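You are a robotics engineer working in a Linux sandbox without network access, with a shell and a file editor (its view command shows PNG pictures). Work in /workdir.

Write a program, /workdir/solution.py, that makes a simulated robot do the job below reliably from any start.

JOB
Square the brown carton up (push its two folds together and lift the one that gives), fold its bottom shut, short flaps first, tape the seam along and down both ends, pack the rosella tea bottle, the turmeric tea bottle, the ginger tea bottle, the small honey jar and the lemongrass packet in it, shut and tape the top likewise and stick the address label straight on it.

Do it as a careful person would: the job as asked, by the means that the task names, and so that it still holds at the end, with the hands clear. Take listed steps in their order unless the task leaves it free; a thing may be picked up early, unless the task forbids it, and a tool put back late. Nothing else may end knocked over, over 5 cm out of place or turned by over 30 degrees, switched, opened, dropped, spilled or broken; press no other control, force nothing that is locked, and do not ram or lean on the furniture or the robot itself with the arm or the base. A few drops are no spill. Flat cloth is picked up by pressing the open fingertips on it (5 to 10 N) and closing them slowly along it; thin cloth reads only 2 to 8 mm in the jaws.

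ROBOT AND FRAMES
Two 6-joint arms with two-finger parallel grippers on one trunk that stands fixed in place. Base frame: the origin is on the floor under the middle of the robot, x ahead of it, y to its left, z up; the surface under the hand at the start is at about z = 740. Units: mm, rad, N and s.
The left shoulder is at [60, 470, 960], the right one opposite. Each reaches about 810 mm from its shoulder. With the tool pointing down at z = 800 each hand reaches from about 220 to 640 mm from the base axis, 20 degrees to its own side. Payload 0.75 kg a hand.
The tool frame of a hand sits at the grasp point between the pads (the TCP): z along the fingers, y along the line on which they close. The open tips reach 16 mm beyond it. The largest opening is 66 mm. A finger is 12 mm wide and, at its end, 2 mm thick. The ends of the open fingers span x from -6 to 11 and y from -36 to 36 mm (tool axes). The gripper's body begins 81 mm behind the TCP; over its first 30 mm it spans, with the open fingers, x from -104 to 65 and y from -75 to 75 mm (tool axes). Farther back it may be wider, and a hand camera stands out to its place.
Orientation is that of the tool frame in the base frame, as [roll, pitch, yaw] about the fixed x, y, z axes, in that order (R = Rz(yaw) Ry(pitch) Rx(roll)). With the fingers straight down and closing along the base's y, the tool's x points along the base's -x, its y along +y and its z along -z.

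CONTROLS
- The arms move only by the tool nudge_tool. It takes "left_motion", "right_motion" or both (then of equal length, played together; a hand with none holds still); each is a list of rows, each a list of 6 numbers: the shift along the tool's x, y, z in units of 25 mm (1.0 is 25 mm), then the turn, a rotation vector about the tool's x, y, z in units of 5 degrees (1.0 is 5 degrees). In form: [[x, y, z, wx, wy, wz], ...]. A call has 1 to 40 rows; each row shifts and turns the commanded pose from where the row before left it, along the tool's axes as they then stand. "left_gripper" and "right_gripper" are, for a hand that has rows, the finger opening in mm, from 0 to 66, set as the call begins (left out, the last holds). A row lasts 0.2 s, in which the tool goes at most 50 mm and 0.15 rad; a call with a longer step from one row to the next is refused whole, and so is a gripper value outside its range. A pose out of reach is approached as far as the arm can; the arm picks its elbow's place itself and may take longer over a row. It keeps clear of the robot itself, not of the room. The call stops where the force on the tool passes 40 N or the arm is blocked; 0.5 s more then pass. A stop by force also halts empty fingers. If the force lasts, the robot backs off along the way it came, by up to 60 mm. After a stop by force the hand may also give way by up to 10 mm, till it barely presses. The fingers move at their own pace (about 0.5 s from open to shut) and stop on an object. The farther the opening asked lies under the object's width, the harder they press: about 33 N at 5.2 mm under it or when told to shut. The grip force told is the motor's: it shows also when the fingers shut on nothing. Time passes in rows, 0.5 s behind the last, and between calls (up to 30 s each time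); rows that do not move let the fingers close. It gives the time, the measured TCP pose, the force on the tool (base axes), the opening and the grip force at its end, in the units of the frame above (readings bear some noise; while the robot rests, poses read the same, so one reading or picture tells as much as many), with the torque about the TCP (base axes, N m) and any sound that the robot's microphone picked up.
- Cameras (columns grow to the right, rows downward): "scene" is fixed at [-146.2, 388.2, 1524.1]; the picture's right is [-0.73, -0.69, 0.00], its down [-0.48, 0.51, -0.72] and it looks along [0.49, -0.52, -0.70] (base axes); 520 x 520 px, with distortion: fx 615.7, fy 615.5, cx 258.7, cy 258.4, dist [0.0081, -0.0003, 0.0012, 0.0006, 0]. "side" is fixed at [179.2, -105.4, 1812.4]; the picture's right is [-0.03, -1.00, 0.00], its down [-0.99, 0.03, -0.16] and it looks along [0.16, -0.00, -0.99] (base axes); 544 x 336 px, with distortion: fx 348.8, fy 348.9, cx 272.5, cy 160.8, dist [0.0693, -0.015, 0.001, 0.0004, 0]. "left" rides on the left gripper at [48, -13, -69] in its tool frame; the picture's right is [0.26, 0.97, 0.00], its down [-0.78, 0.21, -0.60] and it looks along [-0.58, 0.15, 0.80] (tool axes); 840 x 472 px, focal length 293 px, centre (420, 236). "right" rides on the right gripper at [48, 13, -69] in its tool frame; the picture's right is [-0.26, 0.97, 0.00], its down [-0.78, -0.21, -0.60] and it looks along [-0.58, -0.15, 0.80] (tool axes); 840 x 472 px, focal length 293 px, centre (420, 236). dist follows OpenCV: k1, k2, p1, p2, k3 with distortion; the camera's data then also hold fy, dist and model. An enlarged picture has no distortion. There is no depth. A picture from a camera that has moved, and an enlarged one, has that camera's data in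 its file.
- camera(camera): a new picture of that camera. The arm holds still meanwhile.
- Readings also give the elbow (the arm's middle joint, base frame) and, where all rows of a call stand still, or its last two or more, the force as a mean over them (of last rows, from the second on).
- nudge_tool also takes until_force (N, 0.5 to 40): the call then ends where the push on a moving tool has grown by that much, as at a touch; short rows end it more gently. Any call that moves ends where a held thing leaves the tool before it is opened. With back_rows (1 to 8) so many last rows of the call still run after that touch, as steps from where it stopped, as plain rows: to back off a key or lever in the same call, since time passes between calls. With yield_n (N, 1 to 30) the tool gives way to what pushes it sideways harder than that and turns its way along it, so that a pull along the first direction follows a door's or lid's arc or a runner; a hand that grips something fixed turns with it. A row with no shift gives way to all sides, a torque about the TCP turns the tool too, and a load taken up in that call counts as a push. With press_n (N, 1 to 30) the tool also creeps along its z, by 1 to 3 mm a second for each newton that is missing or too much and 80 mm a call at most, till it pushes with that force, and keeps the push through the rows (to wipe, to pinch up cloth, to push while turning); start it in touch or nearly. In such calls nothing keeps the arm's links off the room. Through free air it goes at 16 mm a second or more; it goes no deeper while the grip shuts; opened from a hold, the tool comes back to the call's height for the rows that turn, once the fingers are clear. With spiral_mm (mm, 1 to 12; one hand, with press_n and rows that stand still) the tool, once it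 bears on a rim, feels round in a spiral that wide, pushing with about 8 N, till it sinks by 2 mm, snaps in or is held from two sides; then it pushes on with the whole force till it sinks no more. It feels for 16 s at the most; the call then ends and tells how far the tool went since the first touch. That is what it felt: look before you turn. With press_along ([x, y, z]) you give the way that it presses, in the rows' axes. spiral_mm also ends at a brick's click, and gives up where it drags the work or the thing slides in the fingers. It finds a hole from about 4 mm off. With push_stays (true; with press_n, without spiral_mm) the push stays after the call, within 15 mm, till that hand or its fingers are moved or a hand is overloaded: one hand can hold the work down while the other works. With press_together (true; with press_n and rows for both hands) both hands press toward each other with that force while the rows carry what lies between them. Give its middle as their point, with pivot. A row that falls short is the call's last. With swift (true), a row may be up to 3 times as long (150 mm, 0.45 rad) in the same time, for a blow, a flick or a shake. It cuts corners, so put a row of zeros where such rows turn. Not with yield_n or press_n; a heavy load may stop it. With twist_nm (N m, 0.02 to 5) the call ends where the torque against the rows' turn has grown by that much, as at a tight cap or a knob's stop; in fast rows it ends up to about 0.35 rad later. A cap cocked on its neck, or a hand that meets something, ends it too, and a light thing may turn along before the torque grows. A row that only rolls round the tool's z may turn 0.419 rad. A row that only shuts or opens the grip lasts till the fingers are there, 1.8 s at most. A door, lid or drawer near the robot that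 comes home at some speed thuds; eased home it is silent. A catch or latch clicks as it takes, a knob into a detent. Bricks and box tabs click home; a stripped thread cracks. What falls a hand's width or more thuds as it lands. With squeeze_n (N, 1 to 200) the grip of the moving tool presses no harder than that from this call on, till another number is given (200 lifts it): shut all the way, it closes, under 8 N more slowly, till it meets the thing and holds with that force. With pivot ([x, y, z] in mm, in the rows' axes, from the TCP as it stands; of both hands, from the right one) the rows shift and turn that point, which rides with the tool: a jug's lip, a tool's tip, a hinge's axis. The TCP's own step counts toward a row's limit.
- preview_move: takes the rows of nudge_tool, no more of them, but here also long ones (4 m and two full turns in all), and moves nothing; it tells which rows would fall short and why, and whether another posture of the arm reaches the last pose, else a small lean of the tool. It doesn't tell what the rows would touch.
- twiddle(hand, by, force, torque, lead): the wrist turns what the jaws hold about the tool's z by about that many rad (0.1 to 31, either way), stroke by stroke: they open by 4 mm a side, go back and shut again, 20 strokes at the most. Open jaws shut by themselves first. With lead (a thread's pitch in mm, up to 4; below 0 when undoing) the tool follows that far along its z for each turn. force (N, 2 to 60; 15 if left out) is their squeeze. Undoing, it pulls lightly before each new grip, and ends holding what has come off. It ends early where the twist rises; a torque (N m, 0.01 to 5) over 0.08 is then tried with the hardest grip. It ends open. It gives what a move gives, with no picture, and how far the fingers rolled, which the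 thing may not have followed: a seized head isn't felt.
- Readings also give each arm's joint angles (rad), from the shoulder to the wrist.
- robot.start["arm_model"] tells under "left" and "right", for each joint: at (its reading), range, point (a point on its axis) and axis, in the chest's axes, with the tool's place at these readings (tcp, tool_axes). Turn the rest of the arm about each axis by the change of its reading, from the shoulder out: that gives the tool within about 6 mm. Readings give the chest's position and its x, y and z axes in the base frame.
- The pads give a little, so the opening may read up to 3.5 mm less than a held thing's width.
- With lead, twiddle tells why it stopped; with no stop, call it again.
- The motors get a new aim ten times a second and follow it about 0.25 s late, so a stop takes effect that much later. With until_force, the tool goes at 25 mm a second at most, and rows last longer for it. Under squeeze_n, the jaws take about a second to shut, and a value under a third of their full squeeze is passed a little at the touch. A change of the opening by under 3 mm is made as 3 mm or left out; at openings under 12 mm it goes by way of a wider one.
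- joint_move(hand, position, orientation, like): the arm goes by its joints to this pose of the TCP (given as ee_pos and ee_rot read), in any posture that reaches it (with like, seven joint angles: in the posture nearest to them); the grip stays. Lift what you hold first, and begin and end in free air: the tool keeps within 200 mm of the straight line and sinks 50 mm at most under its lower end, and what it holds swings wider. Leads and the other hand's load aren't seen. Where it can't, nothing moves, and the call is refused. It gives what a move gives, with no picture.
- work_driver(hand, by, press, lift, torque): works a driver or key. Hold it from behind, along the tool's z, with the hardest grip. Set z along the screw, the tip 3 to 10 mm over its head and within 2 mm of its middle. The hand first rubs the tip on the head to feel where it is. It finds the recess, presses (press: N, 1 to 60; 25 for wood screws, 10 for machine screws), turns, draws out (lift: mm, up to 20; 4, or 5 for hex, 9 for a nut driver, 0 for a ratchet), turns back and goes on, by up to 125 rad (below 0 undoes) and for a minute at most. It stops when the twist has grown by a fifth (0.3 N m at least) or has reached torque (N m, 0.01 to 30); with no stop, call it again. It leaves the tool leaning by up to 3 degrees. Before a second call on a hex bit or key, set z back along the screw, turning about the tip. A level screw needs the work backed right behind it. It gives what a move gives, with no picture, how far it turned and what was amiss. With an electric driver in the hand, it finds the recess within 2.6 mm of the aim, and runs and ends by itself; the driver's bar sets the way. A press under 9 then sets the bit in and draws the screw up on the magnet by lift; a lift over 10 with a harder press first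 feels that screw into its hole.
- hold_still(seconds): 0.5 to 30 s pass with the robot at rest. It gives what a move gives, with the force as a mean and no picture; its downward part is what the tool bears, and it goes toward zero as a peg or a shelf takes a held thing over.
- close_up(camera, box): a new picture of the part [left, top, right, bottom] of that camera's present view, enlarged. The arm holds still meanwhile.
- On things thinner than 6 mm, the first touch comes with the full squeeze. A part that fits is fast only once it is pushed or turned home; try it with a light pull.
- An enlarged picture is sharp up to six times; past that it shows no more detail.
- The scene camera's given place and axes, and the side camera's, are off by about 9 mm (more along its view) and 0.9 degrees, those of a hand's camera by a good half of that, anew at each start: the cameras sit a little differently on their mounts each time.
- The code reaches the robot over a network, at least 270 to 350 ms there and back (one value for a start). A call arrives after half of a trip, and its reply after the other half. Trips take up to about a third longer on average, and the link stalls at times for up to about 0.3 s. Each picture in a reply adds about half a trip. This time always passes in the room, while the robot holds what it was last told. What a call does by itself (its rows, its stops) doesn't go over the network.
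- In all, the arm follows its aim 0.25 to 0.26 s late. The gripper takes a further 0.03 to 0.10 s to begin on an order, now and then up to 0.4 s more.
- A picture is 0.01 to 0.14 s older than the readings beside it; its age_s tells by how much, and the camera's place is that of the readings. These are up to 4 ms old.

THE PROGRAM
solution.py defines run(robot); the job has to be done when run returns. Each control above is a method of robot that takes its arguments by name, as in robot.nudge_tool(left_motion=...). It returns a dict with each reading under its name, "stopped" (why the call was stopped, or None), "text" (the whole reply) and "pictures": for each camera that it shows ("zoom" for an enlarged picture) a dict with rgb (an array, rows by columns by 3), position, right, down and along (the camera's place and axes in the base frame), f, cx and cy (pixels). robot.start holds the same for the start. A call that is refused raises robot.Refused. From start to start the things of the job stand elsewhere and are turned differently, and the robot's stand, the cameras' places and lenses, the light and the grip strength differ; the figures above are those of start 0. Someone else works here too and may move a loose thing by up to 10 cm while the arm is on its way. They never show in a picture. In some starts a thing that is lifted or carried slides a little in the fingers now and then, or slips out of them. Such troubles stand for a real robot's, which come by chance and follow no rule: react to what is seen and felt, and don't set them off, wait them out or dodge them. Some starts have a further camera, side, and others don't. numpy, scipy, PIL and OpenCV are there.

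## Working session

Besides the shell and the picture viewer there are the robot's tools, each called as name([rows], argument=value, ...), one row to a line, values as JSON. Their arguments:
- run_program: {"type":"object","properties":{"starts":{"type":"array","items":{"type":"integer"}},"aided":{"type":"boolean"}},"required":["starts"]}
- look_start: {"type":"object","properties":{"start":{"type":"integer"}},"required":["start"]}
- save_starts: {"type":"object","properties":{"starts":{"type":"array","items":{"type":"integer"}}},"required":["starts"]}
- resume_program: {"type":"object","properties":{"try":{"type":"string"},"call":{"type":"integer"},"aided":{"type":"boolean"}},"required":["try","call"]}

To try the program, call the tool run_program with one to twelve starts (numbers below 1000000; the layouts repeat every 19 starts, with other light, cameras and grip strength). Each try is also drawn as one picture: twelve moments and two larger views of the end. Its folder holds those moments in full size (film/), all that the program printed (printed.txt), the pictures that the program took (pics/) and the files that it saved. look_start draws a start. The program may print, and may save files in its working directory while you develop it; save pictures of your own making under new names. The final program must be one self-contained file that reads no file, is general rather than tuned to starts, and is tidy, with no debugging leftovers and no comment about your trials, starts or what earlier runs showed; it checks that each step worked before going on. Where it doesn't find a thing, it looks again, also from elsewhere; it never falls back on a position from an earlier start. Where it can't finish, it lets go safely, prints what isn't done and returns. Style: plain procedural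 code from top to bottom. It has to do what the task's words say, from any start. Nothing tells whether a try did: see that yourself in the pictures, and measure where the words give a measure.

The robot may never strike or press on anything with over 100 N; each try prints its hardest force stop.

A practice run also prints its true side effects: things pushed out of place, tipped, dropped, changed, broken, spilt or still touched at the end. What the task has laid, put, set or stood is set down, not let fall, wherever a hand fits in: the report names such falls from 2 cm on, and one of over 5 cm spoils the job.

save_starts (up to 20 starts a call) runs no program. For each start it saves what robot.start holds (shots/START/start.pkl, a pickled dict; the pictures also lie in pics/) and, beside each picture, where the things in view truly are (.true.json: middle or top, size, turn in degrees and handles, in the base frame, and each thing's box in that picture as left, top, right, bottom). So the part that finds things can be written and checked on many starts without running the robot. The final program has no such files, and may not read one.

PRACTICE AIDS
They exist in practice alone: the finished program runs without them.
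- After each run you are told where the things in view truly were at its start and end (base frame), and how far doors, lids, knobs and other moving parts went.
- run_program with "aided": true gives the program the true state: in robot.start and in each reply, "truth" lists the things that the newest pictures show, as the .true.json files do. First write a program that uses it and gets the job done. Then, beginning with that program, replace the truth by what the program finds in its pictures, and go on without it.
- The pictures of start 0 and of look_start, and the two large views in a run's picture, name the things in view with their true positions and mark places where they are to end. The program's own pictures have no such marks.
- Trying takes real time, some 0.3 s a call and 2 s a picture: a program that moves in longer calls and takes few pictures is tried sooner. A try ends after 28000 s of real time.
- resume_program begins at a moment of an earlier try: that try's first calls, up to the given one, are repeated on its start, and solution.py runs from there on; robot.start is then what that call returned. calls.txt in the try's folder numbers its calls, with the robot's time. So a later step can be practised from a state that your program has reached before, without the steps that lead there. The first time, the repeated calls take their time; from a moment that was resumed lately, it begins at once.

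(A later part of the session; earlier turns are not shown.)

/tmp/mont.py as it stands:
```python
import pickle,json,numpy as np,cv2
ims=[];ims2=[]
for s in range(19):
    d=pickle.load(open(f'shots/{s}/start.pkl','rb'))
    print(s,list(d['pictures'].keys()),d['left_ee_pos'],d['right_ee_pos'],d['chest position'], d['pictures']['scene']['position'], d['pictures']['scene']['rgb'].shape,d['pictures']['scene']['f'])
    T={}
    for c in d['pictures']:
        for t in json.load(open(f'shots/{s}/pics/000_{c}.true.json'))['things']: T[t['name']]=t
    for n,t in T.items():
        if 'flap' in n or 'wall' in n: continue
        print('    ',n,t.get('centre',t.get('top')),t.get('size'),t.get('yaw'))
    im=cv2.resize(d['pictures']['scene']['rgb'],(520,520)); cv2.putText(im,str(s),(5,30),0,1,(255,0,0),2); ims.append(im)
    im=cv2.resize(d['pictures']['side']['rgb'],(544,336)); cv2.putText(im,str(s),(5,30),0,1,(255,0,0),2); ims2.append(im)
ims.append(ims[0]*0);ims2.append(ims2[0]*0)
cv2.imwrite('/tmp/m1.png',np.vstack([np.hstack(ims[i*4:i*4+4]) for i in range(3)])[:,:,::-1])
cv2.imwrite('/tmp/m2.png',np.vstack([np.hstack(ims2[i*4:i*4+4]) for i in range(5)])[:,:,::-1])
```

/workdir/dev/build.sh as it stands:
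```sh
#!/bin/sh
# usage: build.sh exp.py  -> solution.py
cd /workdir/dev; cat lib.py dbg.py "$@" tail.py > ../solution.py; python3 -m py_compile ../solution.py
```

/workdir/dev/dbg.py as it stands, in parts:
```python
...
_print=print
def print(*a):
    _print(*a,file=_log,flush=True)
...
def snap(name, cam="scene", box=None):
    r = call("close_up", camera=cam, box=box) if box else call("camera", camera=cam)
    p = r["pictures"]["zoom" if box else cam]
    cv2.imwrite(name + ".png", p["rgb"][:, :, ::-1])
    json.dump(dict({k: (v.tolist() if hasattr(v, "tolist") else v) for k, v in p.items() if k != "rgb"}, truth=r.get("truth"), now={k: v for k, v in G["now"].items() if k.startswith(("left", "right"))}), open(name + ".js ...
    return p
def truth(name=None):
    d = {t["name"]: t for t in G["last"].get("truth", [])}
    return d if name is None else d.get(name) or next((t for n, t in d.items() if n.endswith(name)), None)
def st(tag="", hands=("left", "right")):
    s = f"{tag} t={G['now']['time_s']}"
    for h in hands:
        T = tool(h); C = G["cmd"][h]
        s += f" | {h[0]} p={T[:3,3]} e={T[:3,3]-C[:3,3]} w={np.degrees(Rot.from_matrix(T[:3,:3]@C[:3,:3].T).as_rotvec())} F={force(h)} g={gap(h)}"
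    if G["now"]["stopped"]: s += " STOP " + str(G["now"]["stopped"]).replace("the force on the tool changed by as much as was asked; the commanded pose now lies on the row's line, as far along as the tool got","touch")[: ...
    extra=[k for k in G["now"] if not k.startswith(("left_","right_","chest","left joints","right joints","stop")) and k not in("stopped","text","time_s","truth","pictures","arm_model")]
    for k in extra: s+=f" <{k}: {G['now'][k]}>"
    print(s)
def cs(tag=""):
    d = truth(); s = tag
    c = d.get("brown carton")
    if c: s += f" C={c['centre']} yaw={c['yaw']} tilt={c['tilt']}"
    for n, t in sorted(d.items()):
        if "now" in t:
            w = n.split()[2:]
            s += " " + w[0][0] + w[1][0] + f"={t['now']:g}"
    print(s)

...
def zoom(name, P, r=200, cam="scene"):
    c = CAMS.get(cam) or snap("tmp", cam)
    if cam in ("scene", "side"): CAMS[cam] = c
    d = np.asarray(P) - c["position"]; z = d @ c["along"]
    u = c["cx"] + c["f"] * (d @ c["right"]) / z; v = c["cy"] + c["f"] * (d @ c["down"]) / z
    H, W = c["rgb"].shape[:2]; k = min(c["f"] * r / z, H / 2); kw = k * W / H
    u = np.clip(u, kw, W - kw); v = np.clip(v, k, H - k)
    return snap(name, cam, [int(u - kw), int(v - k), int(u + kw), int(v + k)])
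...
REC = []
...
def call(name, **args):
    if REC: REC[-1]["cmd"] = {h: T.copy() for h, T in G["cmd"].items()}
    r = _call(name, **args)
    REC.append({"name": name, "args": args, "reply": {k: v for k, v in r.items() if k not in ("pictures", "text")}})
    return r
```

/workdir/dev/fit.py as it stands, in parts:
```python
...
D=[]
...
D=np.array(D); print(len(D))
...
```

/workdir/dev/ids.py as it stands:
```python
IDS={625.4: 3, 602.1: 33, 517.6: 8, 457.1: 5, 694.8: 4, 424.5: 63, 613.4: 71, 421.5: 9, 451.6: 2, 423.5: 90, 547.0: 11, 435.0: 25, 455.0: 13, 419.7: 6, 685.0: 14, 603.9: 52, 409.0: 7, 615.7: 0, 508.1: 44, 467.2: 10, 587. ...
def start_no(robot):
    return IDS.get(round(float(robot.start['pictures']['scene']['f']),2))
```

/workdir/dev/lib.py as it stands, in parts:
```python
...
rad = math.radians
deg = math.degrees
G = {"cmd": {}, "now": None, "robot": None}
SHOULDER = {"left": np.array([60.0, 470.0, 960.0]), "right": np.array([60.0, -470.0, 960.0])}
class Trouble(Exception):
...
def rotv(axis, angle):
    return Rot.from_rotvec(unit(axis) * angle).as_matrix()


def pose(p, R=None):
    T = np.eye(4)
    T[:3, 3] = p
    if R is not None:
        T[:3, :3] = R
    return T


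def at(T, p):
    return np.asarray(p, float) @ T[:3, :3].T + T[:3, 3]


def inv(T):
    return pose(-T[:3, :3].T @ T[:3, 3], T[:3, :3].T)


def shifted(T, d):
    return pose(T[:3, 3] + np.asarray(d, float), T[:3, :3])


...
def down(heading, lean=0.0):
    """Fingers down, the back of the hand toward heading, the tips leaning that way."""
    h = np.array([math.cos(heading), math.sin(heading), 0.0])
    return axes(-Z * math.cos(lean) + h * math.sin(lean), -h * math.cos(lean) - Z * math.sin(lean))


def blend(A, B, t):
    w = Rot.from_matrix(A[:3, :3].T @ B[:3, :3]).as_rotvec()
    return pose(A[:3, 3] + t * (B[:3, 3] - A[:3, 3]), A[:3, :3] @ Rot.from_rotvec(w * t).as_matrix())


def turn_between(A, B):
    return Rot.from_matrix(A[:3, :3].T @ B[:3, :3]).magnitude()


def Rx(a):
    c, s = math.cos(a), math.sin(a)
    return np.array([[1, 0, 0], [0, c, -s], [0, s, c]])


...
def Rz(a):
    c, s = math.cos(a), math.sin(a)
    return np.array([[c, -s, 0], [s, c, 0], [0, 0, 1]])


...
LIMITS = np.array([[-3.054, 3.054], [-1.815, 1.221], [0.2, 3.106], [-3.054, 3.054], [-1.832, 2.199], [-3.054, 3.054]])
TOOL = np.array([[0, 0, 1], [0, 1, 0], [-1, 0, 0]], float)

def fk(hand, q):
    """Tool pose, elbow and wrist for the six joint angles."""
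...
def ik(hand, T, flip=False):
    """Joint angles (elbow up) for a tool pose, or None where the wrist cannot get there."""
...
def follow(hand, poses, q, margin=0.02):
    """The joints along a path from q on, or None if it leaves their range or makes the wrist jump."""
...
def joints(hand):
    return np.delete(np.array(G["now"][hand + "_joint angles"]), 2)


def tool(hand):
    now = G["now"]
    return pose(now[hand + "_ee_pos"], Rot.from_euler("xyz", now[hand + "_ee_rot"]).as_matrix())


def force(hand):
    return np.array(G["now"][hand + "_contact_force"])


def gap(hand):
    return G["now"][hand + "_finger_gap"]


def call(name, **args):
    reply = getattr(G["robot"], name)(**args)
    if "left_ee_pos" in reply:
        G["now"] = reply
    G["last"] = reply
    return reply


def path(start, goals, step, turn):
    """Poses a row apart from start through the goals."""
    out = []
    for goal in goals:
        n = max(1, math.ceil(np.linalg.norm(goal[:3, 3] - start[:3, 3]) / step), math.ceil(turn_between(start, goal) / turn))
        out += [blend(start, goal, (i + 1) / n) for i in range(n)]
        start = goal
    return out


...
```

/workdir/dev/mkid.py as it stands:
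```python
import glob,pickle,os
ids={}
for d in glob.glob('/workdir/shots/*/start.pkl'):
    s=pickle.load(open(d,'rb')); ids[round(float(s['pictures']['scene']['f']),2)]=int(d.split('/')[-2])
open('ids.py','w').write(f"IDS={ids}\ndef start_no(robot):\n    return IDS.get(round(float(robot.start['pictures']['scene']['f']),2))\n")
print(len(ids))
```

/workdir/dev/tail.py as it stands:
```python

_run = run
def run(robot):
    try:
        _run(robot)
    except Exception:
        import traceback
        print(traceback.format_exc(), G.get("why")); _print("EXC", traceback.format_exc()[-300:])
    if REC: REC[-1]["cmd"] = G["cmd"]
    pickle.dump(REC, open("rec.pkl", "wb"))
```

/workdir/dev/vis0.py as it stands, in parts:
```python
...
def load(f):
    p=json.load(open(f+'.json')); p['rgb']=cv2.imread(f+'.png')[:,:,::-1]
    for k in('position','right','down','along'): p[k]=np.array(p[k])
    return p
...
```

run_program(starts=[14,33,6], aided=true)

```text
start 14: the program ran to its end; ended at 82 s after 48 calls; force stops 0; side effects: none; picture: runs/018_start14/film.png
truly, at the start (base frame, mm): brown carton middle [363.0, -75.0, 742.0], turned -90.0 degrees; rosella tea bottle middle [421.0, 278.0, 795.0], turned 113.0 degrees; brown carton inside top [303.0, -75.0, 818.0], turned -90.0 degrees; turmeric tea bottle middle [247.0, 180.0, 795.0], turned -92.0 degrees; ginger tea bottle middle [251.0, 255.0, 795.0], turned -106.0 degrees; small honey jar middle [316.0, 140.0, 772.0], turned 88.0 degrees; lemongrass packet middle [334.0, 259.0, 770.0], turned 87.0 degrees; address label middle [478.0, 175.0, 815.0], turned -90.0 degrees; brown carton left wall middle [363.0, -40.0, 748.0], turned to 2.0 degrees (shut 90.0, open 0.0); brown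 carton left bottom flap middle [263.0, -40.0, 748.0], turned to 0.0 degrees (shut 90.0, open 0.0); brown carton front bottom flap middle [259.0, -75.0, 742.0], turned to 0.0 degrees (shut 90.0, open 0.0); brown carton left top flap middle [463.0, -40.0, 748.0], turned to 0.0 degrees (shut 90.0, open 0.0); brown carton front top flap middle [467.0, -75.0, 742.0], turned to 0.0 degrees (shut 90.0, open 0.0); brown carton back wall middle [363.0, -225.0, 751.0], turned to 178.0 degrees (shut 90.0, open 0.0); brown carton back bottom flap middle [259.0, -225.0, 751.0], turned to 0.0 degrees (shut 90.0, open 0.0); brown carton back top flap middle [467.0, -225.0, 751.0], turned to 0.0 degrees (shut 90.0, open 0.0)
truly, at the end (base frame, mm): brown carton middle [363.0, -75.0, 742.0], turned -90.0 degrees; rosella tea bottle middle [421.0, 278.0, 795.0], turned 113.0 degrees; brown carton inside top [303.0, -75.0, 818.0], turned -90.0 degrees; turmeric tea bottle middle [247.0, 180.0, 795.0], turned -92.0 degrees; ginger tea bottle middle [251.0, 255.0, 795.0], turned -106.0 degrees; small honey jar middle [316.0, 140.0, 772.0], turned 88.0 degrees; lemongrass packet middle [334.0, 259.0, 770.0], turned 87.0 degrees; address label middle [478.0, 175.0, 815.0], turned -90.0 degrees; brown carton left wall middle [363.0, -40.0, 748.0], turned to 2.0 degrees (shut 90.0, open 0.0); brown carton back wall middle [363.0, -225.0, 751.0], turned to 178.0 degrees (shut 90.0, open 0.0); brown carton left top flap middle [463.0, -40.0, 748.0], turned to 0.0 degrees (shut 90.0, open 0.0); brown carton back top flap middle [467.0, -225.0, 751.0], turned to 0.0 degrees (shut 90.0, open 0.0); brown carton left bottom flap middle [263.0, -40.0, 748.0], turned to 0.0 degrees (shut 90.0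, open 0.0); brown carton front top flap middle [467.0, -75.0, 742.0], turned to 0.0 degrees (shut 90.0, open 0.0); brown carton front bottom flap middle [259.0, -75.0, 742.0], turned to 0.0 degrees (shut 90.0, open 0.0); brown carton back bottom flap middle [259.0, -225.0, 751.0], turned to 0.0 degrees (shut 90.0, open 0.0)
truly, parts that move: brown carton left wall turns from 90 (shut) to 0 (open) degrees: 2 at the start, 2 to 2 on the way, 2 at the end; brown carton left bottom flap turns from 90 (shut) to 0 (open) degrees: 0 at the start, 0 to 0 on the way, 0 at the end; brown carton front bottom flap turns from 90 (shut) to 0 (open) degrees: 0 at the start, 0 to 0 on the way, 0 at the end; brown carton left top flap turns from 90 (shut) to 0 (open) degrees: 0 at the start, 0 to 0 on the way, 0 at the end; brown carton front top flap turns from 90 (shut) to 0 (open) degrees: 0 at the start, 0 to 0 on the way, 0 at the end; brown carton back wall turns from 90 (shut) to 0 (open) degrees: 178 at the start, 178 to 178 on the way, 178 at the end; brown carton back bottom flap turns from 90 (shut) to 0 (open) degrees: 0 at the start, 0 to 0 on the way, 0 at the end; brown carton back top flap turns from 90 (shut) to 0 (open) degrees: 0 at the start, 0 to 0 on the way, 0 at the end

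start 33: the program ran to its end; ended at 78 s after 48 calls; force stops 0; side effects: none; picture: runs/018_start33/film.png
truly, at the start (base frame, mm): brown carton middle [363.0, -75.0, 742.0], turned -90.0 degrees; rosella tea bottle middle [421.0, 278.0, 795.0], turned 113.0 degrees; brown carton inside top [303.0, -75.0, 818.0], turned -90.0 degrees; turmeric tea bottle middle [247.0, 180.0, 795.0], turned -92.0 degrees; ginger tea bottle middle [251.0, 255.0, 795.0], turned -106.0 degrees; small honey jar middle [316.0, 140.0, 772.0], turned 88.0 degrees; lemongrass packet middle [334.0, 259.0, 770.0], turned 87.0 degrees; address label middle [478.0, 175.0, 815.0], turned -90.0 degrees; brown carton left wall middle [363.0, -40.0, 748.0], turned to 2.0 degrees (shut 90.0, open 0.0); brown carton left bottom flap middle [263.0, -40.0, 748.0], turned to 0.0 degrees (shut 90.0, open 0.0); brown carton front bottom flap middle [259.0, -75.0, 742.0], turned to 0.0 degrees (shut 90.0, open 0.0); brown carton left top flap middle [463.0, -40.0, 748.0], turned to 0.0 degrees (shut 90.0, open 0.0); brown carton front top flap middle [467.0, -75.0, 742.0], turned to 0.0 degrees (shut 90.0, open 0.0); brown carton back wall middle [363.0, -225.0, 751.0], turned to 178.0 degrees (shut 90.0, open 0.0); brown carton back bottom flap middle [259.0, -225.0, 751.0], turned to 0.0 degrees (shut 90.0, open 0.0); label feeder middle [504.0, 175.0, 777.0], turned -90.0 degrees
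truly, at the end (base frame, mm): brown carton middle [363.0, -75.0, 742.0], turned -90.0 degrees; rosella tea bottle middle [421.0, 278.0, 795.0], turned 113.0 degrees; brown carton inside top [303.0, -75.0, 818.0], turned -90.0 degrees; turmeric tea bottle middle [247.0, 180.0, 795.0], turned -92.0 degrees; ginger tea bottle middle [251.0, 255.0, 795.0], turned -106.0 degrees; small honey jar middle [316.0, 140.0, 772.0], turned 88.0 degrees; lemongrass packet middle [334.0, 259.0, 770.0], turned 87.0 degrees; address label middle [478.0, 175.0, 815.0], turned -90.0 degrees; brown carton left wall middle [363.0, -40.0, 748.0], turned to 2.0 degrees (shut 90.0, open 0.0); brown carton back wall middle [363.0, -225.0, 751.0], turned to 178.0 degrees (shut 90.0, open 0.0); brown carton left top flap middle [463.0, -40.0, 748.0], turned to 0.0 degrees (shut 90.0, open 0.0); brown carton back top flap middle [467.0, -225.0, 751.0], turned to 0.0 degrees (shut 90.0, open 0.0); brown carton left bottom flap middle [263.0, -40.0, 748.0], turned to 0.0 degrees (shut 90.0, open 0.0); brown carton front top flap middle [467.0, -75.0, 742.0], turned to 0.0 degrees (shut 90.0, open 0.0); brown carton front bottom flap middle [259.0, -75.0, 742.0], turned to 0.0 degrees (shut 90.0, open 0.0); brown carton back bottom flap middle [259.0, -225.0, 751.0], turned to 0.0 degrees (shut 90.0, open 0.0)
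truly, parts that move: brown carton left wall turns from 90 (shut) to 0 (open) degrees: 2 at the start, 2 to 2 on the way, 2 at the end; brown carton left bottom flap turns from 90 (shut) to 0 (open) degrees: 0 at the start, 0 to 0 on the way, 0 at the end; brown carton front bottom flap turns from 90 (shut) to 0 (open) degrees: 0 at the start, 0 to 0 on the way, 0 at the end; brown carton left top flap turns from 90 (shut) to 0 (open) degrees: 0 at the start, 0 to 0 on the way, 0 at the end; brown carton front top flap turns from 90 (shut) to 0 (open) degrees: 0 at the start, 0 to 0 on the way, 0 at the end; brown carton back wall turns from 90 (shut) to 0 (open) degrees: 178 at the start, 178 to 178 on the way, 178 at the end; brown carton back bottom flap turns from 90 (shut) to 0 (open) degrees: 0 at the start, 0 to 0 on the way, 0 at the end; brown carton back top flap turns from 90 (shut) to 0 (open) degrees: 0 at the start, 0 to 0 on the way, 0 at the end

start 6: the program ran to its end; ended at 59 s after 25 calls; force stops 0; side effects: order gun is still touched; picture: runs/018_start6/film.png
truly, at the start (base frame, mm): brown carton middle [363.0, -175.0, 742.0], turned -90.0 degrees; rosella tea bottle middle [500.0, -28.0, 795.0], turned 103.0 degrees; brown carton inside top [303.0, -175.0, 818.0], turned -90.0 degrees; turmeric tea bottle middle [288.0, 209.0, 795.0], turned 49.0 degrees; ginger tea bottle middle [360.0, 232.0, 795.0], turned -72.0 degrees; small honey jar middle [352.0, -26.0, 772.0], turned -101.0 degrees; lemongrass packet middle [356.0, 114.0, 770.0], turned 95.0 degrees; address label middle [478.0, 75.0, 815.0], turned -90.0 degrees; brown carton left wall middle [363.0, -140.0, 748.0], turned to 2.0 degrees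 (shut 90.0, open 0.0); brown carton left bottom flap middle [263.0, -140.0, 748.0], turned to 0.0 degrees (shut 90.0, open 0.0); brown carton front bottom flap middle [259.0, -175.0, 742.0], turned to 0.0 degrees (shut 90.0, open 0.0); brown carton left top flap middle [463.0, -140.0, 748.0], turned to 0.0 degrees (shut 90.0, open 0.0); brown carton front top flap middle [467.0, -175.0, 742.0], turned to 0.0 degrees (shut 90.0, open 0.0); brown carton back wall middle [363.0, -325.0, 751.0], turned to 178.0 degrees (shut 90.0, open 0.0); brown carton back bottom flap middle [259.0, -325.0, 751.0], turned to 0.0 degrees (shut 90.0, open 0.0); brown carton right wall middle [363.0, -360.0, 744.0], turned to 2.0 degrees (shut 90.0, open 0.0)
truly, at the end (base frame, mm): brown carton middle [363.0, -175.0, 742.0], turned -90.0 degrees; rosella tea bottle middle [500.0, -28.0, 795.0], turned 103.0 degrees; brown carton inside top [303.0, -175.0, 818.0], turned -90.0 degrees; turmeric tea bottle middle [288.0, 209.0, 795.0], turned 49.0 degrees; ginger tea bottle middle [360.0, 232.0, 795.0], turned -72.0 degrees; small honey jar middle [352.0, -26.0, 772.0], turned -101.0 degrees; lemongrass packet middle [356.0, 114.0, 770.0], turned 95.0 degrees; address label middle [478.0, 75.0, 815.0], turned -90.0 degrees; blue tape gun middle [365.0, -200.0, 920.0], turned 111.0 degrees; label feeder middle [504.0, 75.0, 777.0], turned -90.0 degrees; brown carton left bottom flap middle [263.0, -140.0, 748.0], turned to 0.0 degrees (shut 90.0, open 0.0); brown carton left wall middle [363.0, -140.0, 748.0], turned to 2.0 degrees (shut 90.0, open 0.0); brown carton front bottom flap middle [259.0, -175.0, 742.0], turned to 0.0 degrees (shut 90.0, open 0.0); brown carton left top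 flap middle [463.0, -140.0, 748.0], turned to 0.0 degrees (shut 90.0, open 0.0); brown carton back wall middle [363.0, -325.0, 751.0], turned to 178.0 degrees (shut 90.0, open 0.0); brown carton front top flap middle [467.0, -175.0, 742.0], turned to 0.0 degrees (shut 90.0, open 0.0)
truly, parts that move: brown carton left wall turns from 90 (shut) to 0 (open) degrees: 2 at the start, 2 to 2 on the way, 2 at the end; brown carton left bottom flap turns from 90 (shut) to 0 (open) degrees: 0 at the start, 0 to 0 on the way, 0 at the end; brown carton front bottom flap turns from 90 (shut) to 0 (open) degrees: 0 at the start, 0 to 0 on the way, 0 at the end; brown carton left top flap turns from 90 (shut) to 0 (open) degrees: 0 at the start, 0 to 0 on the way, 0 at the end; brown carton front top flap turns from 90 (shut) to 0 (open) degrees: 0 at the start, 0 to 0 on the way, 0 at the end; brown carton back wall turns from 90 (shut) to 0 (open) degrees: 178 at the start, 178 to 178 on the way, 178 at the end; brown carton back bottom flap turns from 90 (shut) to 0 (open) degrees: 0 at the start, 0 to 0 on the way, 0 at the end; brown carton right wall turns from 90 (shut) to 0 (open) degrees: 2 at the start, 2 to 2 on the way, 2 at the end
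EXC ^^^^^^^^^^^^^^^^^^^^^^^^^^^^^^^^^
  File "solution.py", line 218, in mv
    return move(**{hand: goal}, **options)
  File "solution.py", line 198, in move
    raise Trouble(f"the {h} hand cannot reach {np.round(poses[h][-1][:3, 3])}")
<run_path>.Trouble: the right hand cannot reach [363. -85. 976.]
```

```bash
cd /workdir/dev; ./log | sed 's/ w=\[[^]]*\]//g'; sed -i "s#runs/\*/rec#runs/018_start[13][43]/rec#" fit.py; python3 fit.py; cp /tmp/a.png /tmp/b.png; ./mont.py -c 3 -w 450 'h?' 'i?'
```

```text
## /workdir/runs/018_start14
## /workdir/runs/018_start33
## /workdir/runs/018_start6
over t=29.2 | r p=[361.4 -120.7 1061.6] e=[-1.6 -0.7 -10.8] F=[-7.8 -8.6 -10.] g=21.6
 gun [369.0, -98.0, 940.0] 30.0 89 [[367.0, -116.0, 1033.0]]
level t=31.0 | r p=[360.4 -120.8 1061.2] e=[-2.6 -0.8 -11.2] F=[-7.3 -8.3 -7.9] g=21.6
 gun [366.0, -97.0, 939.0] 85.0 90 [[366.0, -116.0, 1032.0]]
touch t=39.7 | r p=[360.9 -120.2 1048.3] e=[-2.1 -0.2 -0.1] F=[-5.7 -5.4 -7.8] g=21.6 STOP stopped in row 4 (right hand): touch
press t=40.9 | r p=[361.7 -119.4 1043.6] e=[-1.3 0.6 4.2] F=[1.2 1.6 -0.6] g=21.6
 gun [367.0, -96.0, 922.0] 90.0 90 [[367.0, -115.0, 1015.0]]
roll t=43.7 | r p=[363. -168. 1033.9] e=[0. 2. -5.5] F=[8.8 9.2 -0.3] g=21.6
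 gun [367.0, -146.0, 911.0] 177.0 91 [[368.0, -164.0, 1005.0]]
lean45 t=50.2 | r p=[361. -356.6 997.7] e=[-2. -3. 7.] F=[0.4 0.2 -1.3] g=21.8
 gun [379.0, -262.0, 924.0] 86.0 89 [[374.0, -338.0, 980.0]]
roll t=52.6 | r p=[358.1 -403.3 994.6] e=[-4.9 0.3 3.9] F=[-6.2 1.7 -5.6] g=21.8
 gun [375.0, -308.0, 921.0] 86.0 89 [[371.0, -386.0, 976.0]]
Traceback (most recent call last):
 File "solution.py", line 372, in run
 _run(robot)
 ~~~~^^^^^^^
 File "solution.py", line 367, in run
 {14:calib,33:calib,6:gun_test}[n]()
 ~~~~~~~~~~~~~~~~~~~~~~~~~~~~~~~~~^^
 File "solution.py", line 362, in gun_test
 pitch(-45); pitch(-35); gs('lean-35'); pitch(0,(0,-50,0)); gs('roll'); zoom(f'h3',[363,-240,800],150); snap('i3','left',[300,20,600,190])
 ~~~~~^^^^^
 File "solution.py", line 360, in pitch
 mv('right',[pose(P+np.array(d)*k/n+Rx(rad(a*k/n))@(T0[:3,3]-P),Rx(rad(a*k/n))@T0[:3,:3]) for k in range(1,n+1)],step=12); P=P+d
 ~~^^^^^^^^^^^^^^^^^^^^^^^^^^^^^^^^^^^^^^^^^^^^^^^^^^^^^^^^^^^^^^^^^^^^^^^^^^^^^^^^^^^^^^^^^^^^^^^^^^^^^^^^^^^^^^^^^^^^^^
 File "solution.py", line 218, in mv
 return move(**{hand: goal}, **options)
 File "solution.py", line 198, in move
 raise Trouble(f"the {h} hand cannot reach {np.round(poses[h][-1][:3, 3])}")
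<run_path>.Trouble: the right hand cannot reach [363. -85. 976.]
 (13, [0.98, 0.78, 0.66, -0.3, 2.11, 0.89], [1.0, 0.87, 0.53, -0.33, 2.19, 0.87])
176
0 0 72 [-0.0036  0.0011] 0.001681984951641448
0 1 71 [-0.0016 -0.0003] 0.0012267473942860186
1 0 44 [-0.0087  0.0116] 0.0018218435602231214
1 1 28 [-0.0124  0.0175] 0.0015621043216069025
2 0 45 [-0.0057  0.0063] 0.0016878570304586175
2 1 50 [-0.0077  0.0072] 0.0022390191150831137
3 0 57 [-0.0019 -0.0037] 0.003796048637575113
3 1 67 [-0.0023 -0.0015] 0.0027916511101525763
4 0 66 [-0.0031  0.0002] 0.002034300229147706
4 1 68 [-0.0038  0.0014] 0.0021133186700160486
5 0 60 [-0.0017  0.0019] 0.0033703925763491466
5 1 73 [-0.0006 -0.0018] 0.004140504961622245
['/workdir/runs/018_start33', '/workdir/runs/018_start6', '/workdir/runs/018_start14'] 3
```

View /tmp/a.png

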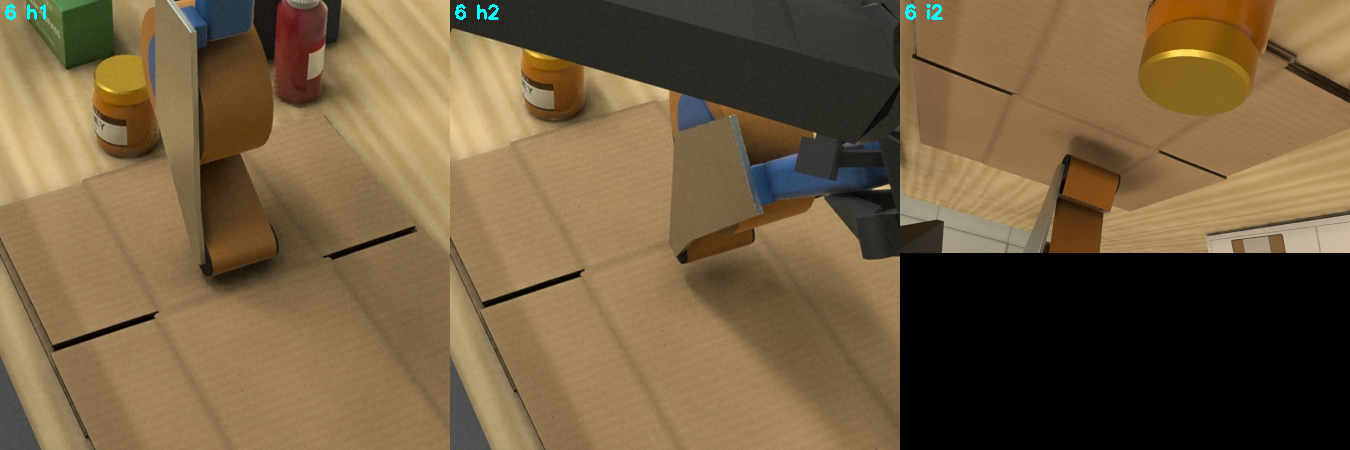

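View /tmp/b.png

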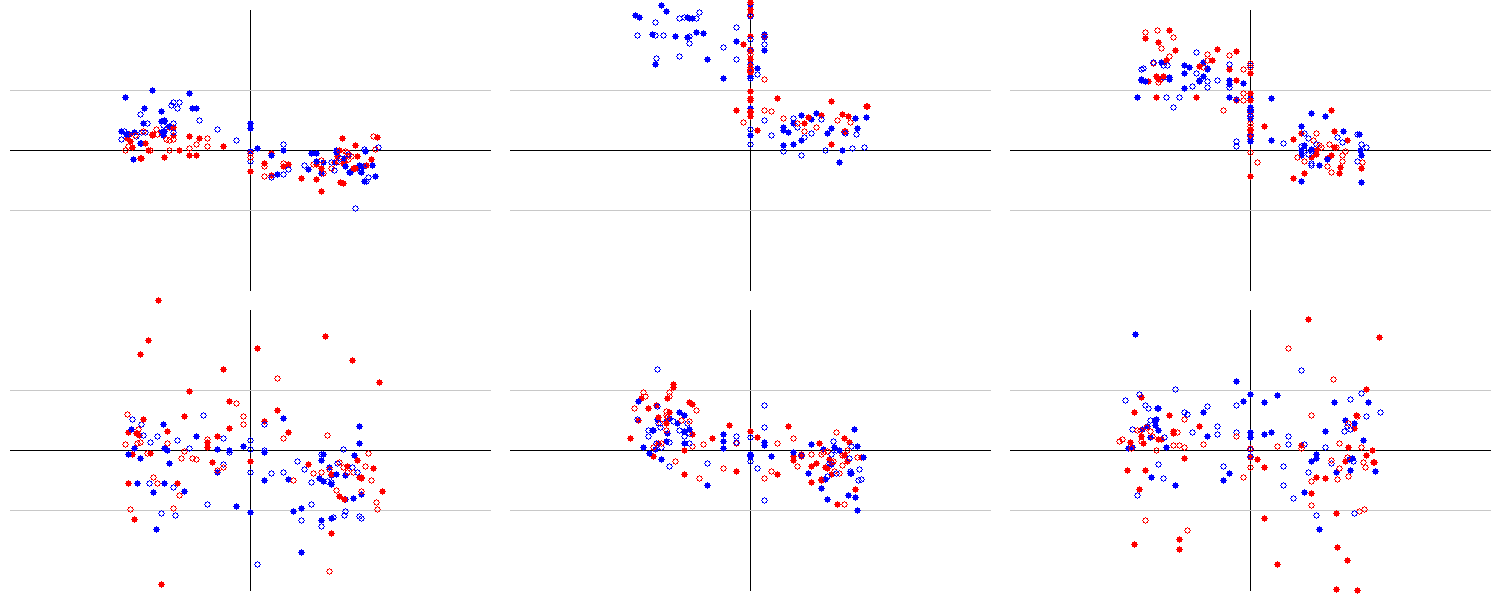

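```bash
cd /workdir/dev; cat >> fit.py <<'E'
def lev(h,q):
    T,e,w=fk(h,q); s=-1 if h=='left' else 1; d=np.array([math.cos(s*q[0]),math.sin(s*q[0]),0]); f=lambda p:(p-SHOULDER[h])@d
    return f(e),f(w),f(T[:3,3])
L=np.array([lev('left' if d[18] else 'right',d[12:18]) for d in D])
for j,x in ((1,(L[:,0]*.5+L[:,1]+L[:,2]*.3)/1.8),(2,(L[:,1]-L[:,0]+.4*(L[:,2]-L[:,0]))/1.4)):
    print(x.min(),x.max())
    for sg in(1,-1):
      for n in (14,33):
        m=(D[:,j]*sg>.006)&(D[:,19]==n)
        A=np.c_[x[m],np.ones(m.sum())]; c=np.linalg.lstsq(A,D[m,6+j],rcond=None)[0]; print(j,sg,n,m.sum(),c*[1000,1],np.std(D[m,6+j]-A@c), D[m,6+j].mean()/x[m].mean()*1000)
E
python3 fit.py | tail -10
```

```text
188.00063177599787 359.17337148940135
1 1 14 23 [ 0.0162 -0.0003] 0.0021991585977605603 0.01517922663570421
1 1 33 22 [ 0.0152 -0.0007] 0.0018033596114243422 0.012523897724889689
1 -1 14 25 [0.0847 0.0019] 0.0021657005118214303 0.0918572817570627
1 -1 33 24 [0.081  0.0021] 0.0014873404243491563 0.08873508293665694
239.33765979224293 299.71878567471884
2 1 14 31 [ 0.0075 -0.002 ] 0.0032345944879608023 0.00011113736600519137
2 1 33 30 [-0.0527  0.0144] 0.001667456654415617 -7.316849709416748e-05
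2 -1 14 30 [0.0168 0.0086] 0.002663229805214879 0.04774603437948418
2 -1 33 29 [ 0.0947 -0.0126] 0.0027882397283696507 0.04966991075246492
```

```bash
cd /workdir/dev; python3 - <<'E'
s=open('lib.py').read()
a=s.index('def path(start')
s=s[:a]+'''def jacobian(hand, q, point=(0, 0, 0)):
    """How a point that rides with the tool shifts (mm) and turns for each joint's turn."""
    T = fk(hand, q)[0]
    moved = [fk(hand, q + 1e-5 * e)[0] for e in np.eye(6)]
    return np.array([np.r_[at(M, point) - at(T, point), Rot.from_matrix(M[:3, :3] @ T[:3, :3].T).as_rotvec()] for M in moved]).T / 1e-5


def lag(hand, q, way):
    """How far the joints rest off their command, by sag and friction, after turning that way (-1 to 1)."""
    T, elbow, wrist = fk(hand, q)
    turn = q[0] * (-1 if hand == "left" else 1)
    e, w, t = ((p - SHOULDER[hand]) @ [math.cos(turn), math.sin(turn), 0] for p in (elbow, wrist, T[:3, 3]))
    upper, fore = (0.5 * e + w + 0.3 * t) / 1.8, (w + 0.4 * t) / 1.4 - e
    sag = np.array([0, 52e-6 * upper, 24e-6 * fore, 0, 0, 0])
    friction = np.array([0.0025, 38e-6 * abs(upper), 24e-6 * abs(fore), 0.002, 0.0035, 0.001])
    return sag - friction * way


def give(hand, q, push):
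    """The joints' lead that makes the tool push with that force (N), its load's weight borne."""
    torque = jacobian(hand, q)[:3].T @ push if np.any(push) else np.zeros(6)
    if G["load"][hand]:
        weight, point = G["load"][hand]
        torque += jacobian(hand, q, point)[2] * weight
    return torque / 1000 / STIFFNESS


def count(a, b, step, turn):
    return max(1, math.ceil(np.linalg.norm(b[:3, 3] - a[:3, 3]) / step), math.ceil(turn_between(a, b) / turn))


def rows(start, poses):
    out = []
    for T in poses:
        D = inv(start) @ T
        out.append([float(v) for v in np.r_[D[:3, 3] / 25, Rot.from_matrix(D[:3, :3]).as_rotvec() / rad(5)]])
        start = T
    return out


def per_hand(value, hand, default=None):
    return value.get(hand, default) if isinstance(value, dict) else default if value is None else value


def move(left=None, right=None, step=25.0, turn=0.11, grip=None, push=None, rest=0, **options):
    """Straight moves through the given poses; two hands' lists are played side by side.

    The commands lead the poses by the joints' sag and friction and by what the push at the end takes."""
    goals = {h: g if isinstance(g, list) else [g] for h, g in (("left", left), ("right", right)) if g is not None}
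    poses = {h: [G["aim"][h]] for h in goals}
    for i in range(max(len(g) for g in goals.values())):
        ends = {h: (poses[h][-1], g[min(i, len(g) - 1)]) for h, g in goals.items()}
        n = max(count(a, b, step, turn) for a, b in ends.values())
        for h, (a, b) in ends.items():
            poses[h] += [blend(a, b, (k + 1) / n) for k in range(n)]
    plan = {}
    for h in goals:
        qs = follow(h, poses[h] + [poses[h][-1]] * rest, joints(h))
        if qs is None:
            raise Trouble(f"the {h} hand cannot reach {np.round(poses[h][-1][:3, 3])}")
        way, before, after = G["way"][h], G["push"][h], np.array(per_hand(push, h, np.zeros(3)), float)
        plan[h] = []
        for k in range(1, len(qs)):
            way = np.clip(way + (qs[k] - qs[k - 1]) / 0.001, -1, 1)
            now = before + (after - before) * min(1, k / min(3, len(qs) - 1))
            q = qs[k] - lag(h, qs[k], way) + give(h, qs[k], now)
            plan[h].append((fk(h, q)[0], fk(h, qs[k])[0], way, now))
    for i in range(0, len(plan[h]), 40):
        args = dict(options)
        for h in plan:
            args[h + "_motion"] = rows(G["cmd"][h], [p[0] for p in plan[h][i:i + 40]])
            if per_hand(grip, h) is not None:
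                args[h + "_gripper"] = float(per_hand(grip, h))
        reply = call("nudge_tool", **args)
        reply["stopped"] = reply["stopped"] or next((k for k in reply if "out of reach" in k), None)
        if reply["stopped"]:
            forget()
            return reply["stopped"]
        for h in plan:
            G["cmd"][h], G["aim"][h], G["way"][h], G["push"][h] = plan[h][i:i + 40][-1]
    return None


def forget():
    """After a stop the commands are where the hands are."""
    for h in SHOULDER:
        G["cmd"][h], G["aim"][h], G["way"][h], G["push"][h] = tool(h), tool(h), np.zeros(6), np.zeros(3)


def mv(hand, goal, **options):
    return move(**{hand: goal}, **options)


def rel(hand, shift, **options):
    return mv(hand, shifted(G["aim"][hand], shift), **options)


def arc(hand, goal):
    """Poses from the present aim to the goal with the joints turning evenly."""
    a, b = ik(hand, G["aim"][hand]), ik(hand, goal)
    if a is None or b is None:
        raise Trouble(f"the {hand} hand cannot reach {np.round(goal[:3, 3])}")
    n = max(1, math.ceil(np.abs(b - a).max() / 0.1))
    return [fk(hand, a + (b - a) * (i + 1) / n)[0] for i in range(n)]


def travel(left=None, right=None, **options):
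    goals = {h: arc(h, g) for h, g in (("left", left), ("right", right)) if g is not None}
    return move(**goals, step=36, turn=0.12, **options)


def swing(hand, T, flip=False):
    q = ik(hand, T, flip)
    way = np.sign(q - joints(hand))
    C = fk(hand, q - lag(hand, q, way))[0]
    call("joint_move", hand=hand, position=[float(v) for v in C[:3, 3]],
         orientation=[float(v) for v in Rot.from_matrix(C[:3, :3]).as_euler("xyz")],
         like=[float(v) for v in np.insert(q, 2, 0)])
    G["cmd"][hand], G["aim"][hand], G["way"][hand], G["push"][hand] = C, T, way, np.zeros(3)


def begin(robot):
    G["robot"] = robot
    G["now"] = G["last"] = robot.start
    if "left_ee_pos" not in robot.start:
        call("hold_still", seconds=0.5)
    forget()
'''
s=s.replace('G = {"cmd": {}, "now": None, "robot": None}','G = {"cmd": {}, "aim": {}, "way": {}, "push": {}, "load": {"left": None, "right": None}, "now": None, "robot": None}')
s=s.replace("TOOL = np.array","STIFFNESS = np.array([43.0, 265.0, 227.0, 10.0, 37.0, 10.0])\nTOOL = np.array")
open('lib.py','w').write(s)
E
cat > fit2.py <<'E'
import pickle,glob
from lib import *
np.set_printoptions(precision=4,suppress=True,linewidth=200)
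D=[]
for f in sorted(glob.glob('/workdir/runs/01[0-8]*/rec.pkl')):
    R=pickle.load(open(f,'rb')); prev=None
    for r in R:
        rp=r['reply']
        if 'left_ee_pos' not in rp: continue
        if 'cmd' in r and r['name']=='nudge_tool' and not rp.get('stopped') and 'press_n' not in r['args'] and prev:
            for h in ('left','right'):
                if h+'_motion' not in r['args']: continue
                q=np.delete(np.array(rp[h+'_joint angles']),2); q0=np.delete(np.array(prev[h+'_joint angles']),2)
                qc=min([a for a in (ik(h,r['cmd'][h]),ik(h,r['cmd'][h],True)) if a is not None] or [q*9],key=lambda a:np.abs(a-q).sum())
                if np.abs(q-qc).max()<.2 and np.abs(q-q0).max()<.3:
                    J=jacobian(h,q); J[:3]/=1000
                    D.append(np.r_[q-qc-lag(h,q,0),J.T@np.r_[rp[h+'_contact_force'],rp[h+'_moment']]])
        prev=rp
D=np.array(D)
for j in range(6):
    A=np.c_[D[:,6+j],np.ones(len(D))]; c=np.linalg.lstsq(A,D[:,j],rcond=None)[0]; print(j,1/c[0],c[1],np.std(D[:,j]),np.std(D[:,j]-A@c))
E
python3 fit2.py
```

```text
0 73.26451909950734 -0.0016859582998799345 0.02391615311540317 0.0141081445634414
1 189.36603149568353 -0.00678728510621322 0.01644012672730114 0.01093384806599321
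2 253.4227938189989 -0.0034133842934436164 0.01695635479707472 0.014374149429310853
3 85.12516108284824 0.003626527885368529 0.016565830659386386 0.014839585425057589
4 333.432226486577 0.005576680642294966 0.012197318512479063 0.011465050549588055
5 11.40321424950574 -0.007081622585133839 0.02404616870563411 0.021434965795627807
```

```bash
cd /workdir/dev; cat > fit2.py <<'E'
import pickle,glob,sys
from lib import *
np.set_printoptions(precision=4,suppress=True,linewidth=200)
D=[]
for f in sorted(glob.glob('/workdir/runs/%s*/rec.pkl'%sys.argv[1])):
    R=pickle.load(open(f,'rb')); prev={}
    for r in R:
        rp=r['reply']
        if 'left_ee_pos' not in rp: continue
        ok='cmd' in r and r['name']=='nudge_tool' and not rp.get('stopped') and 'press_n' not in r['args']
        for h in ('left','right'):
            if not ok: prev[h]=None; continue
            if h+'_motion' not in r['args']: continue
            q=np.delete(np.array(rp[h+'_joint angles']),2)
            qc=min([a for a in (ik(h,r['cmd'][h]),ik(h,r['cmd'][h],True)) if a is not None] or [q*9],key=lambda a:np.abs(a-q).sum())
            J=jacobian(h,q); J[:3]/=1000
            v=np.r_[q-qc,J.T@np.r_[rp[h+'_contact_force'],rp[h+'_moment']],q]
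            if prev.get(h) is not None and np.abs(v[12:]-prev[h][12:]).max()<.1: D.append(v-prev[h])
            prev[h]=v
D=np.array(D)
for j in range(6):
    m=np.abs(D[:,j])>np.percentile(np.abs(D[:,j]),80)
    print(j,np.percentile(D[m,6+j]/D[m,j],[25,50,75]),np.abs(D[m,j]).mean())
E
python3 fit2.py '01[0-8]'
```

```text
0 [11.3872 40.1749 76.1026] 0.011622957053731502
1 [ 57.5441 100.266  138.2904] 0.028543150162602157
2 [145.1408 194.3475 252.171 ] 0.015584403598497358
3 [-6.6887  4.2288 26.2862] 0.014003118537594915
4 [-34.0555  43.5393 180.4462] 0.01222485709219506
5 [-2.5331  2.0834  6.7817] 0.016911741560388688
```

```bash
cd /workdir/dev; cat > fit2.py <<'E'
import pickle,glob,sys
from lib import *
np.set_printoptions(precision=3,suppress=True,linewidth=200)
D=[]
for f in sorted(glob.glob('/workdir/runs/%s*/rec.pkl'%sys.argv[1])):
    R=pickle.load(open(f,'rb'))
    for r in R:
        rp=r['reply']
        if 'left_ee_pos' not in rp: continue
        ok='cmd' in r and r['name']=='nudge_tool' and not rp.get('stopped') and 'press_n' not in r['args']
        for h in ('left','right'):
            if not ok or h+'_motion' not in r['args']: continue
            q=np.delete(np.array(rp[h+'_joint angles']),2)
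            qc=min([a for a in (ik(h,r['cmd'][h]),ik(h,r['cmd'][h],True)) if a is not None] or [q*9],key=lambda a:np.abs(a-q).sum())
            J=jacobian(h,q); J[:3]/=1000
            if np.linalg.norm(rp[h+'_contact_force'])>15: D.append(np.r_[q-qc-lag(h,q,0),J.T@np.r_[rp[h+'_contact_force'],rp[h+'_moment']]])
D=np.array(D); print(len(D))
for j in range(6):
    m=np.abs(D[:,6+j])>np.percentile(np.abs(D[:,6+j]),60)
    print(j,np.percentile(D[m,6+j]/D[m,j],[10,25,50,75,90]),np.abs(D[m,j]).mean(),np.abs(D[m,6+j]).mean())
E
python3 fit2.py '01[0-8]'
```

```text
81
0 [63.853 65.205 67.62  69.791 75.79 ] 0.06899580837533803 4.708595890534108
1 [114.131 141.882 166.697 271.085 350.77 ] 0.03724359204123196 6.369763721740853
2 [209.988 224.195 252.685 299.279 333.479] 0.0198462822864123 5.318505016136051
3 [ 70.223  74.145  83.163  91.185 219.906] 0.023343137860574403 2.1173828092588574
4 [-127.528  -95.921   94.982  142.139  209.024] 0.028161746988819746 3.4480782149820914
5 [ 4.888  7.13   9.664 11.502 12.829] 0.04516834363542357 0.39504446242655156
```

```bash
cd /workdir/dev; sed -i 's/STIFFNESS = np.array(\[43.0, 265.0, 227.0, 10.0, 37.0, 10.0\])/STIFFNESS = np.array([67.0, 200.0, 240.0, 80.0, 140.0, 10.0])/' lib.py
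python3 - <<'E'
s=open('dbg.py').read()
a=s.index('def st(');b=s.index('def cs(')
s=s[:a]+'''def st(tag="", hands=("left", "right")):
    s = f"{tag} t={G['now']['time_s']:.0f}"
    for h in hands:
        T = tool(h); C = G["aim"][h]
        s += f" |{h[0]} {T[:3,3].round().astype(int)} e={T[:3,3]-C[:3,3]} F={force(h).round().astype(int)} g={gap(h):.0f}"
    if G["now"]["stopped"]: s += " STOP " + str(G["now"]["stopped"])[:90]
    extra=[k for k in G["now"] if not k.startswith(("left_","right_","chest","left joints","right joints","stop")) and k not in("stopped","text","time_s","truth","pictures","arm_model")]
    for k in extra: s+=f" <{k}: {G['now'][k]}>"
    print(s)
'''+s[b:]
s=s.replace('''if c: s += f" C={c['centre']} yaw={c['yaw']} tilt={c['tilt']}"''','''if c: s += f" C={np.array(c['centre']).astype(int)} {c['yaw']:g}/{c['tilt']}"''')
s=s.replace('''if "now" in t:''','''if "now" in t and t["now"] and "back wall" not in n:''')
s=s.replace('''    if REC: REC[-1]["cmd"] = {h: T.copy() for h, T in G["cmd"].items()}''','''    if REC: REC[-1]["G"] = state()''')
s+='''
def state():
    import copy
    return copy.deepcopy({k: v for k, v in G.items() if k not in ("robot", "now", "last")})
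'''
open('dbg.py','w').write(s)
s=open('tail.py').read().replace('REC[-1]["cmd"] = G["cmd"]','REC[-1]["G"] = state()').replace('''print(traceback.format_exc(), G.get("why")); _print("EXC", traceback.format_exc()[-300:])''','''print([l.strip()[:150] for l in traceback.format_exc().splitlines() if not set(l)<=set(" ~^") and 'File' not in l][3:], G.get("why"))''')
open('tail.py','w').write(s)
E
cat > common.py <<'E'
def tip(p,z,R): return pose(np.r_[p[:2],z]-16*R[:,2],R)
def CF():
    c=truth('brown carton'); return pose(c['centre'],Rz(rad(c['yaw'])))
def gs(tag):
    st(tag,['right']); g=truth('tape gun')
    if g: print('   gun',g['centre'],g['yaw'],g['tilt'],g['handles'])
    for n,t in truth().items():
        if 'tape' in n and 'gun' not in n: print('   ',t)
def feel(hand,T,depth=8):
    """lower onto a surface expected at T; returns offset of touch from T"""
    mv(hand,[shifted(T,[0,0,12]),shifted(T,[0,0,-depth])],step=6)
    return tool(hand)[2,3]-T[2,3]
E
cat > e7.py <<'E'
def exact():
    swing('left',pose([330,150,950],down(rad(-60)))); swing('right',pose([350,-300,950],down(rad(60))))
    C=CF()
    RL=down(rad(-90),rad(15)); RR=down(rad(90),rad(20))
    travel(left=tip(at(C,[-122,0,0]),870,RL),right=tip(at(C,[277,0,0]),790,RR),grip=50); st('over')
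    mv('left',tip(at(C,[-122,0,0]),741,RL),step=10,push=[0,0,-15]); st('l',['left'])
    T=tip(at(C,[277,0,0]),741.5,RR); dz=feel('right',T,5); st('touch',['right'])
    for hover in (6.5,8,5):
        C=CF()
        mv('right',tip(at(C,[275,0,0]),741.5+dz+hover,RR),step=6); st('hov',['right'])
        rel('right',[0,12,0],step=4); st('in',['right'])
        e=T[2,3]+dz+hover-tool('right')[2,3]
        mv('right',tip(at(C,[246,0,0]),741.5+dz+hover+e,RR),step=4,push=[0,3,0]); st('in',['right']); cs()
        snap(f'r{hover}','right',[300,120,540,255])
        rel('right',[0,0,0],push=[0,15,0],rest=2); st('push'); cs()
        rel('right',[0,0,15],push=[0,22,0],step=3); st('lift'); cs()
        rel('right',[0,0,5],push=[0,30,0],step=2); st('lift'); cs()
        if truth('left wall')['now']>4: break
        rel('right',[0,0,-18],push=[0,3,0],step=5); rel('right',[0,-35,0],step=8)
    zoom('z1',at(C,[75,0,30]),220); cs()
def sandwich():
    swing('left',pose([330,150,950],down(rad(-60)))); swing('right',pose([350,-300,950],down(rad(60))))
    R=down(0)
    travel(right=tip(at(CF(),[50,0,0]),790,R),grip=66)
    mv('right',tip(at(CF(),[50,0,0]),752,R),step=10,push=[0,0,-10]); rel('right',[50,30,0],step=10,push=[0,0,-10]); st('drag',['right']); rel('right',[0,0,70])
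    C=CF()
    RL=down(rad(-80),rad(30)); RR=down(rad(90),rad(12))
    travel(left=tip(at(C,[20,-20,0]),850,RL),right=tip(at(C,[274,-124,0]),790,RR),grip={'left':66,'right':0})
    mv('left',tip(at(C,[20,-20,0]),753,RL),step=10,push=[0,0,-22]); st('l',['left'])
    T=tip(at(C,[274,-124,0]),741,RR); dz=feel('right',T,5); st('touch',['right'])
    mv('right',tip(at(C,[272,-124,0]),741+dz+2.5,RR),step=6); st('hov',['right'])
    mv('right',tip(at(C,[259,-124,0]),741+dz+2.5,RR),step=4,push=[0,6,0]); st('in',['right'])
    cs(); snap('r0','right',[300,120,540,255])
    T0=G['aim']['right']
    for a in (5,10,20,35,50,65):
        mv('right',shifted(T0,[62*(1-math.cos(rad(a))),0,62*math.sin(rad(a))]),step=5,push=[0,8,0]); st(f'a{a}',['right']); cs()
    zoom('z1',at(C,[160,-60,30]),180); cs()
    rel('right',[0,-35,0],step=10); cs('released')
    call('hold_still',seconds=5); zoom('z2',at(C,[160,-60,30]),180); cs()
def gun_test():
    R=down(0)
    travel(left=pose([330,200,950],R),right=pose([400,-520,950],R),grip=66)
    snap('g0','right')
    g=truth('tape gun')
    T=pose(g['centre'],Rz(rad(g['yaw'])))
    R=down(rad(g['yaw']))
    p=at(T,[-105,-17,0])
    swing('right',pose(p+[0,0,70],R))
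    mv('right',pose(p,R),step=10); st('at',['right'])
    rel('right',[0,0,0],grip=0,rest=4)
    nose=at(T,[153,-17,-29]); ax=T[:3,1]
    mv('right',[pose(nose+rotv(ax,rad(a))@(p-nose),R) for a in range(10,71,10)],step=15)
    G['load']['right']=(4.5,[0,0,125])
    rel('right',[0,0,80],step=15)
    z=G['aim']['right'][2,3]
    mv('right',pose([363,-160,z],down(0,rad(16))),step=20,rest=4)
    mv('right',pose([363,-160,z],down(0)),step=20,rest=2); snap('tmp'); gs('over')
    lean=truth('tape gun')['tilt']-90
    mv('right',pose([363,-160,z],down(0,rad(lean))),step=20,rest=2); gs('level')
    W=pose([280,40,920],down(rad(-80),rad(55))); travel(left=W)
    dz=906-truth('tape gun')['centre'][2]
    F=[0,0,-8]
    rel('right',[0,0,dz],step=5,push=F); gs('press')
    rel('right',[0,-50,0],step=5,push=F); gs('roll')
    zoom(f'h1',[363,-220,800],150)
    P=at(G['aim']['right'],[0,0,246])+[0,-33,0]
    def pitch(a,d=(0,0,0),push=F):
        nonlocal P
        T0=G['aim']['right']; n=8
        mv('right',[pose(P+np.array(d)*k/n+Rx(rad(a*k/n))@(T0[:3,3]-P),Rx(rad(a*k/n))@T0[:3,:3]) for k in range(1,n+1)],step=12,push=push); P=P+d
    pitch(40); gs('lean'); pitch(0,(0,-50,0)); gs('roll'); zoom(f'h2',[363,-240,800],150); snap('i2','left',[300,20,600,190])
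    pitch(-40); pitch(0,(0,-30,0)); pitch(-20); gs('lean-'); pitch(0,(0,-50,0)); gs('roll'); zoom(f'h3',[363,-280,800],150); snap('i3','left',[300,20,600,190])
    pitch(20,(0,-40,40),None); zoom(f'h4',[363,-280,800],150); gs('up'); cs()
def run(robot):
    n=start_no(robot)
    begin(robot)
    {14:exact,33:sandwich,6:gun_test}[n]()
E
./build.sh ids.py common.py e7.py
```

```text
(no output)
```

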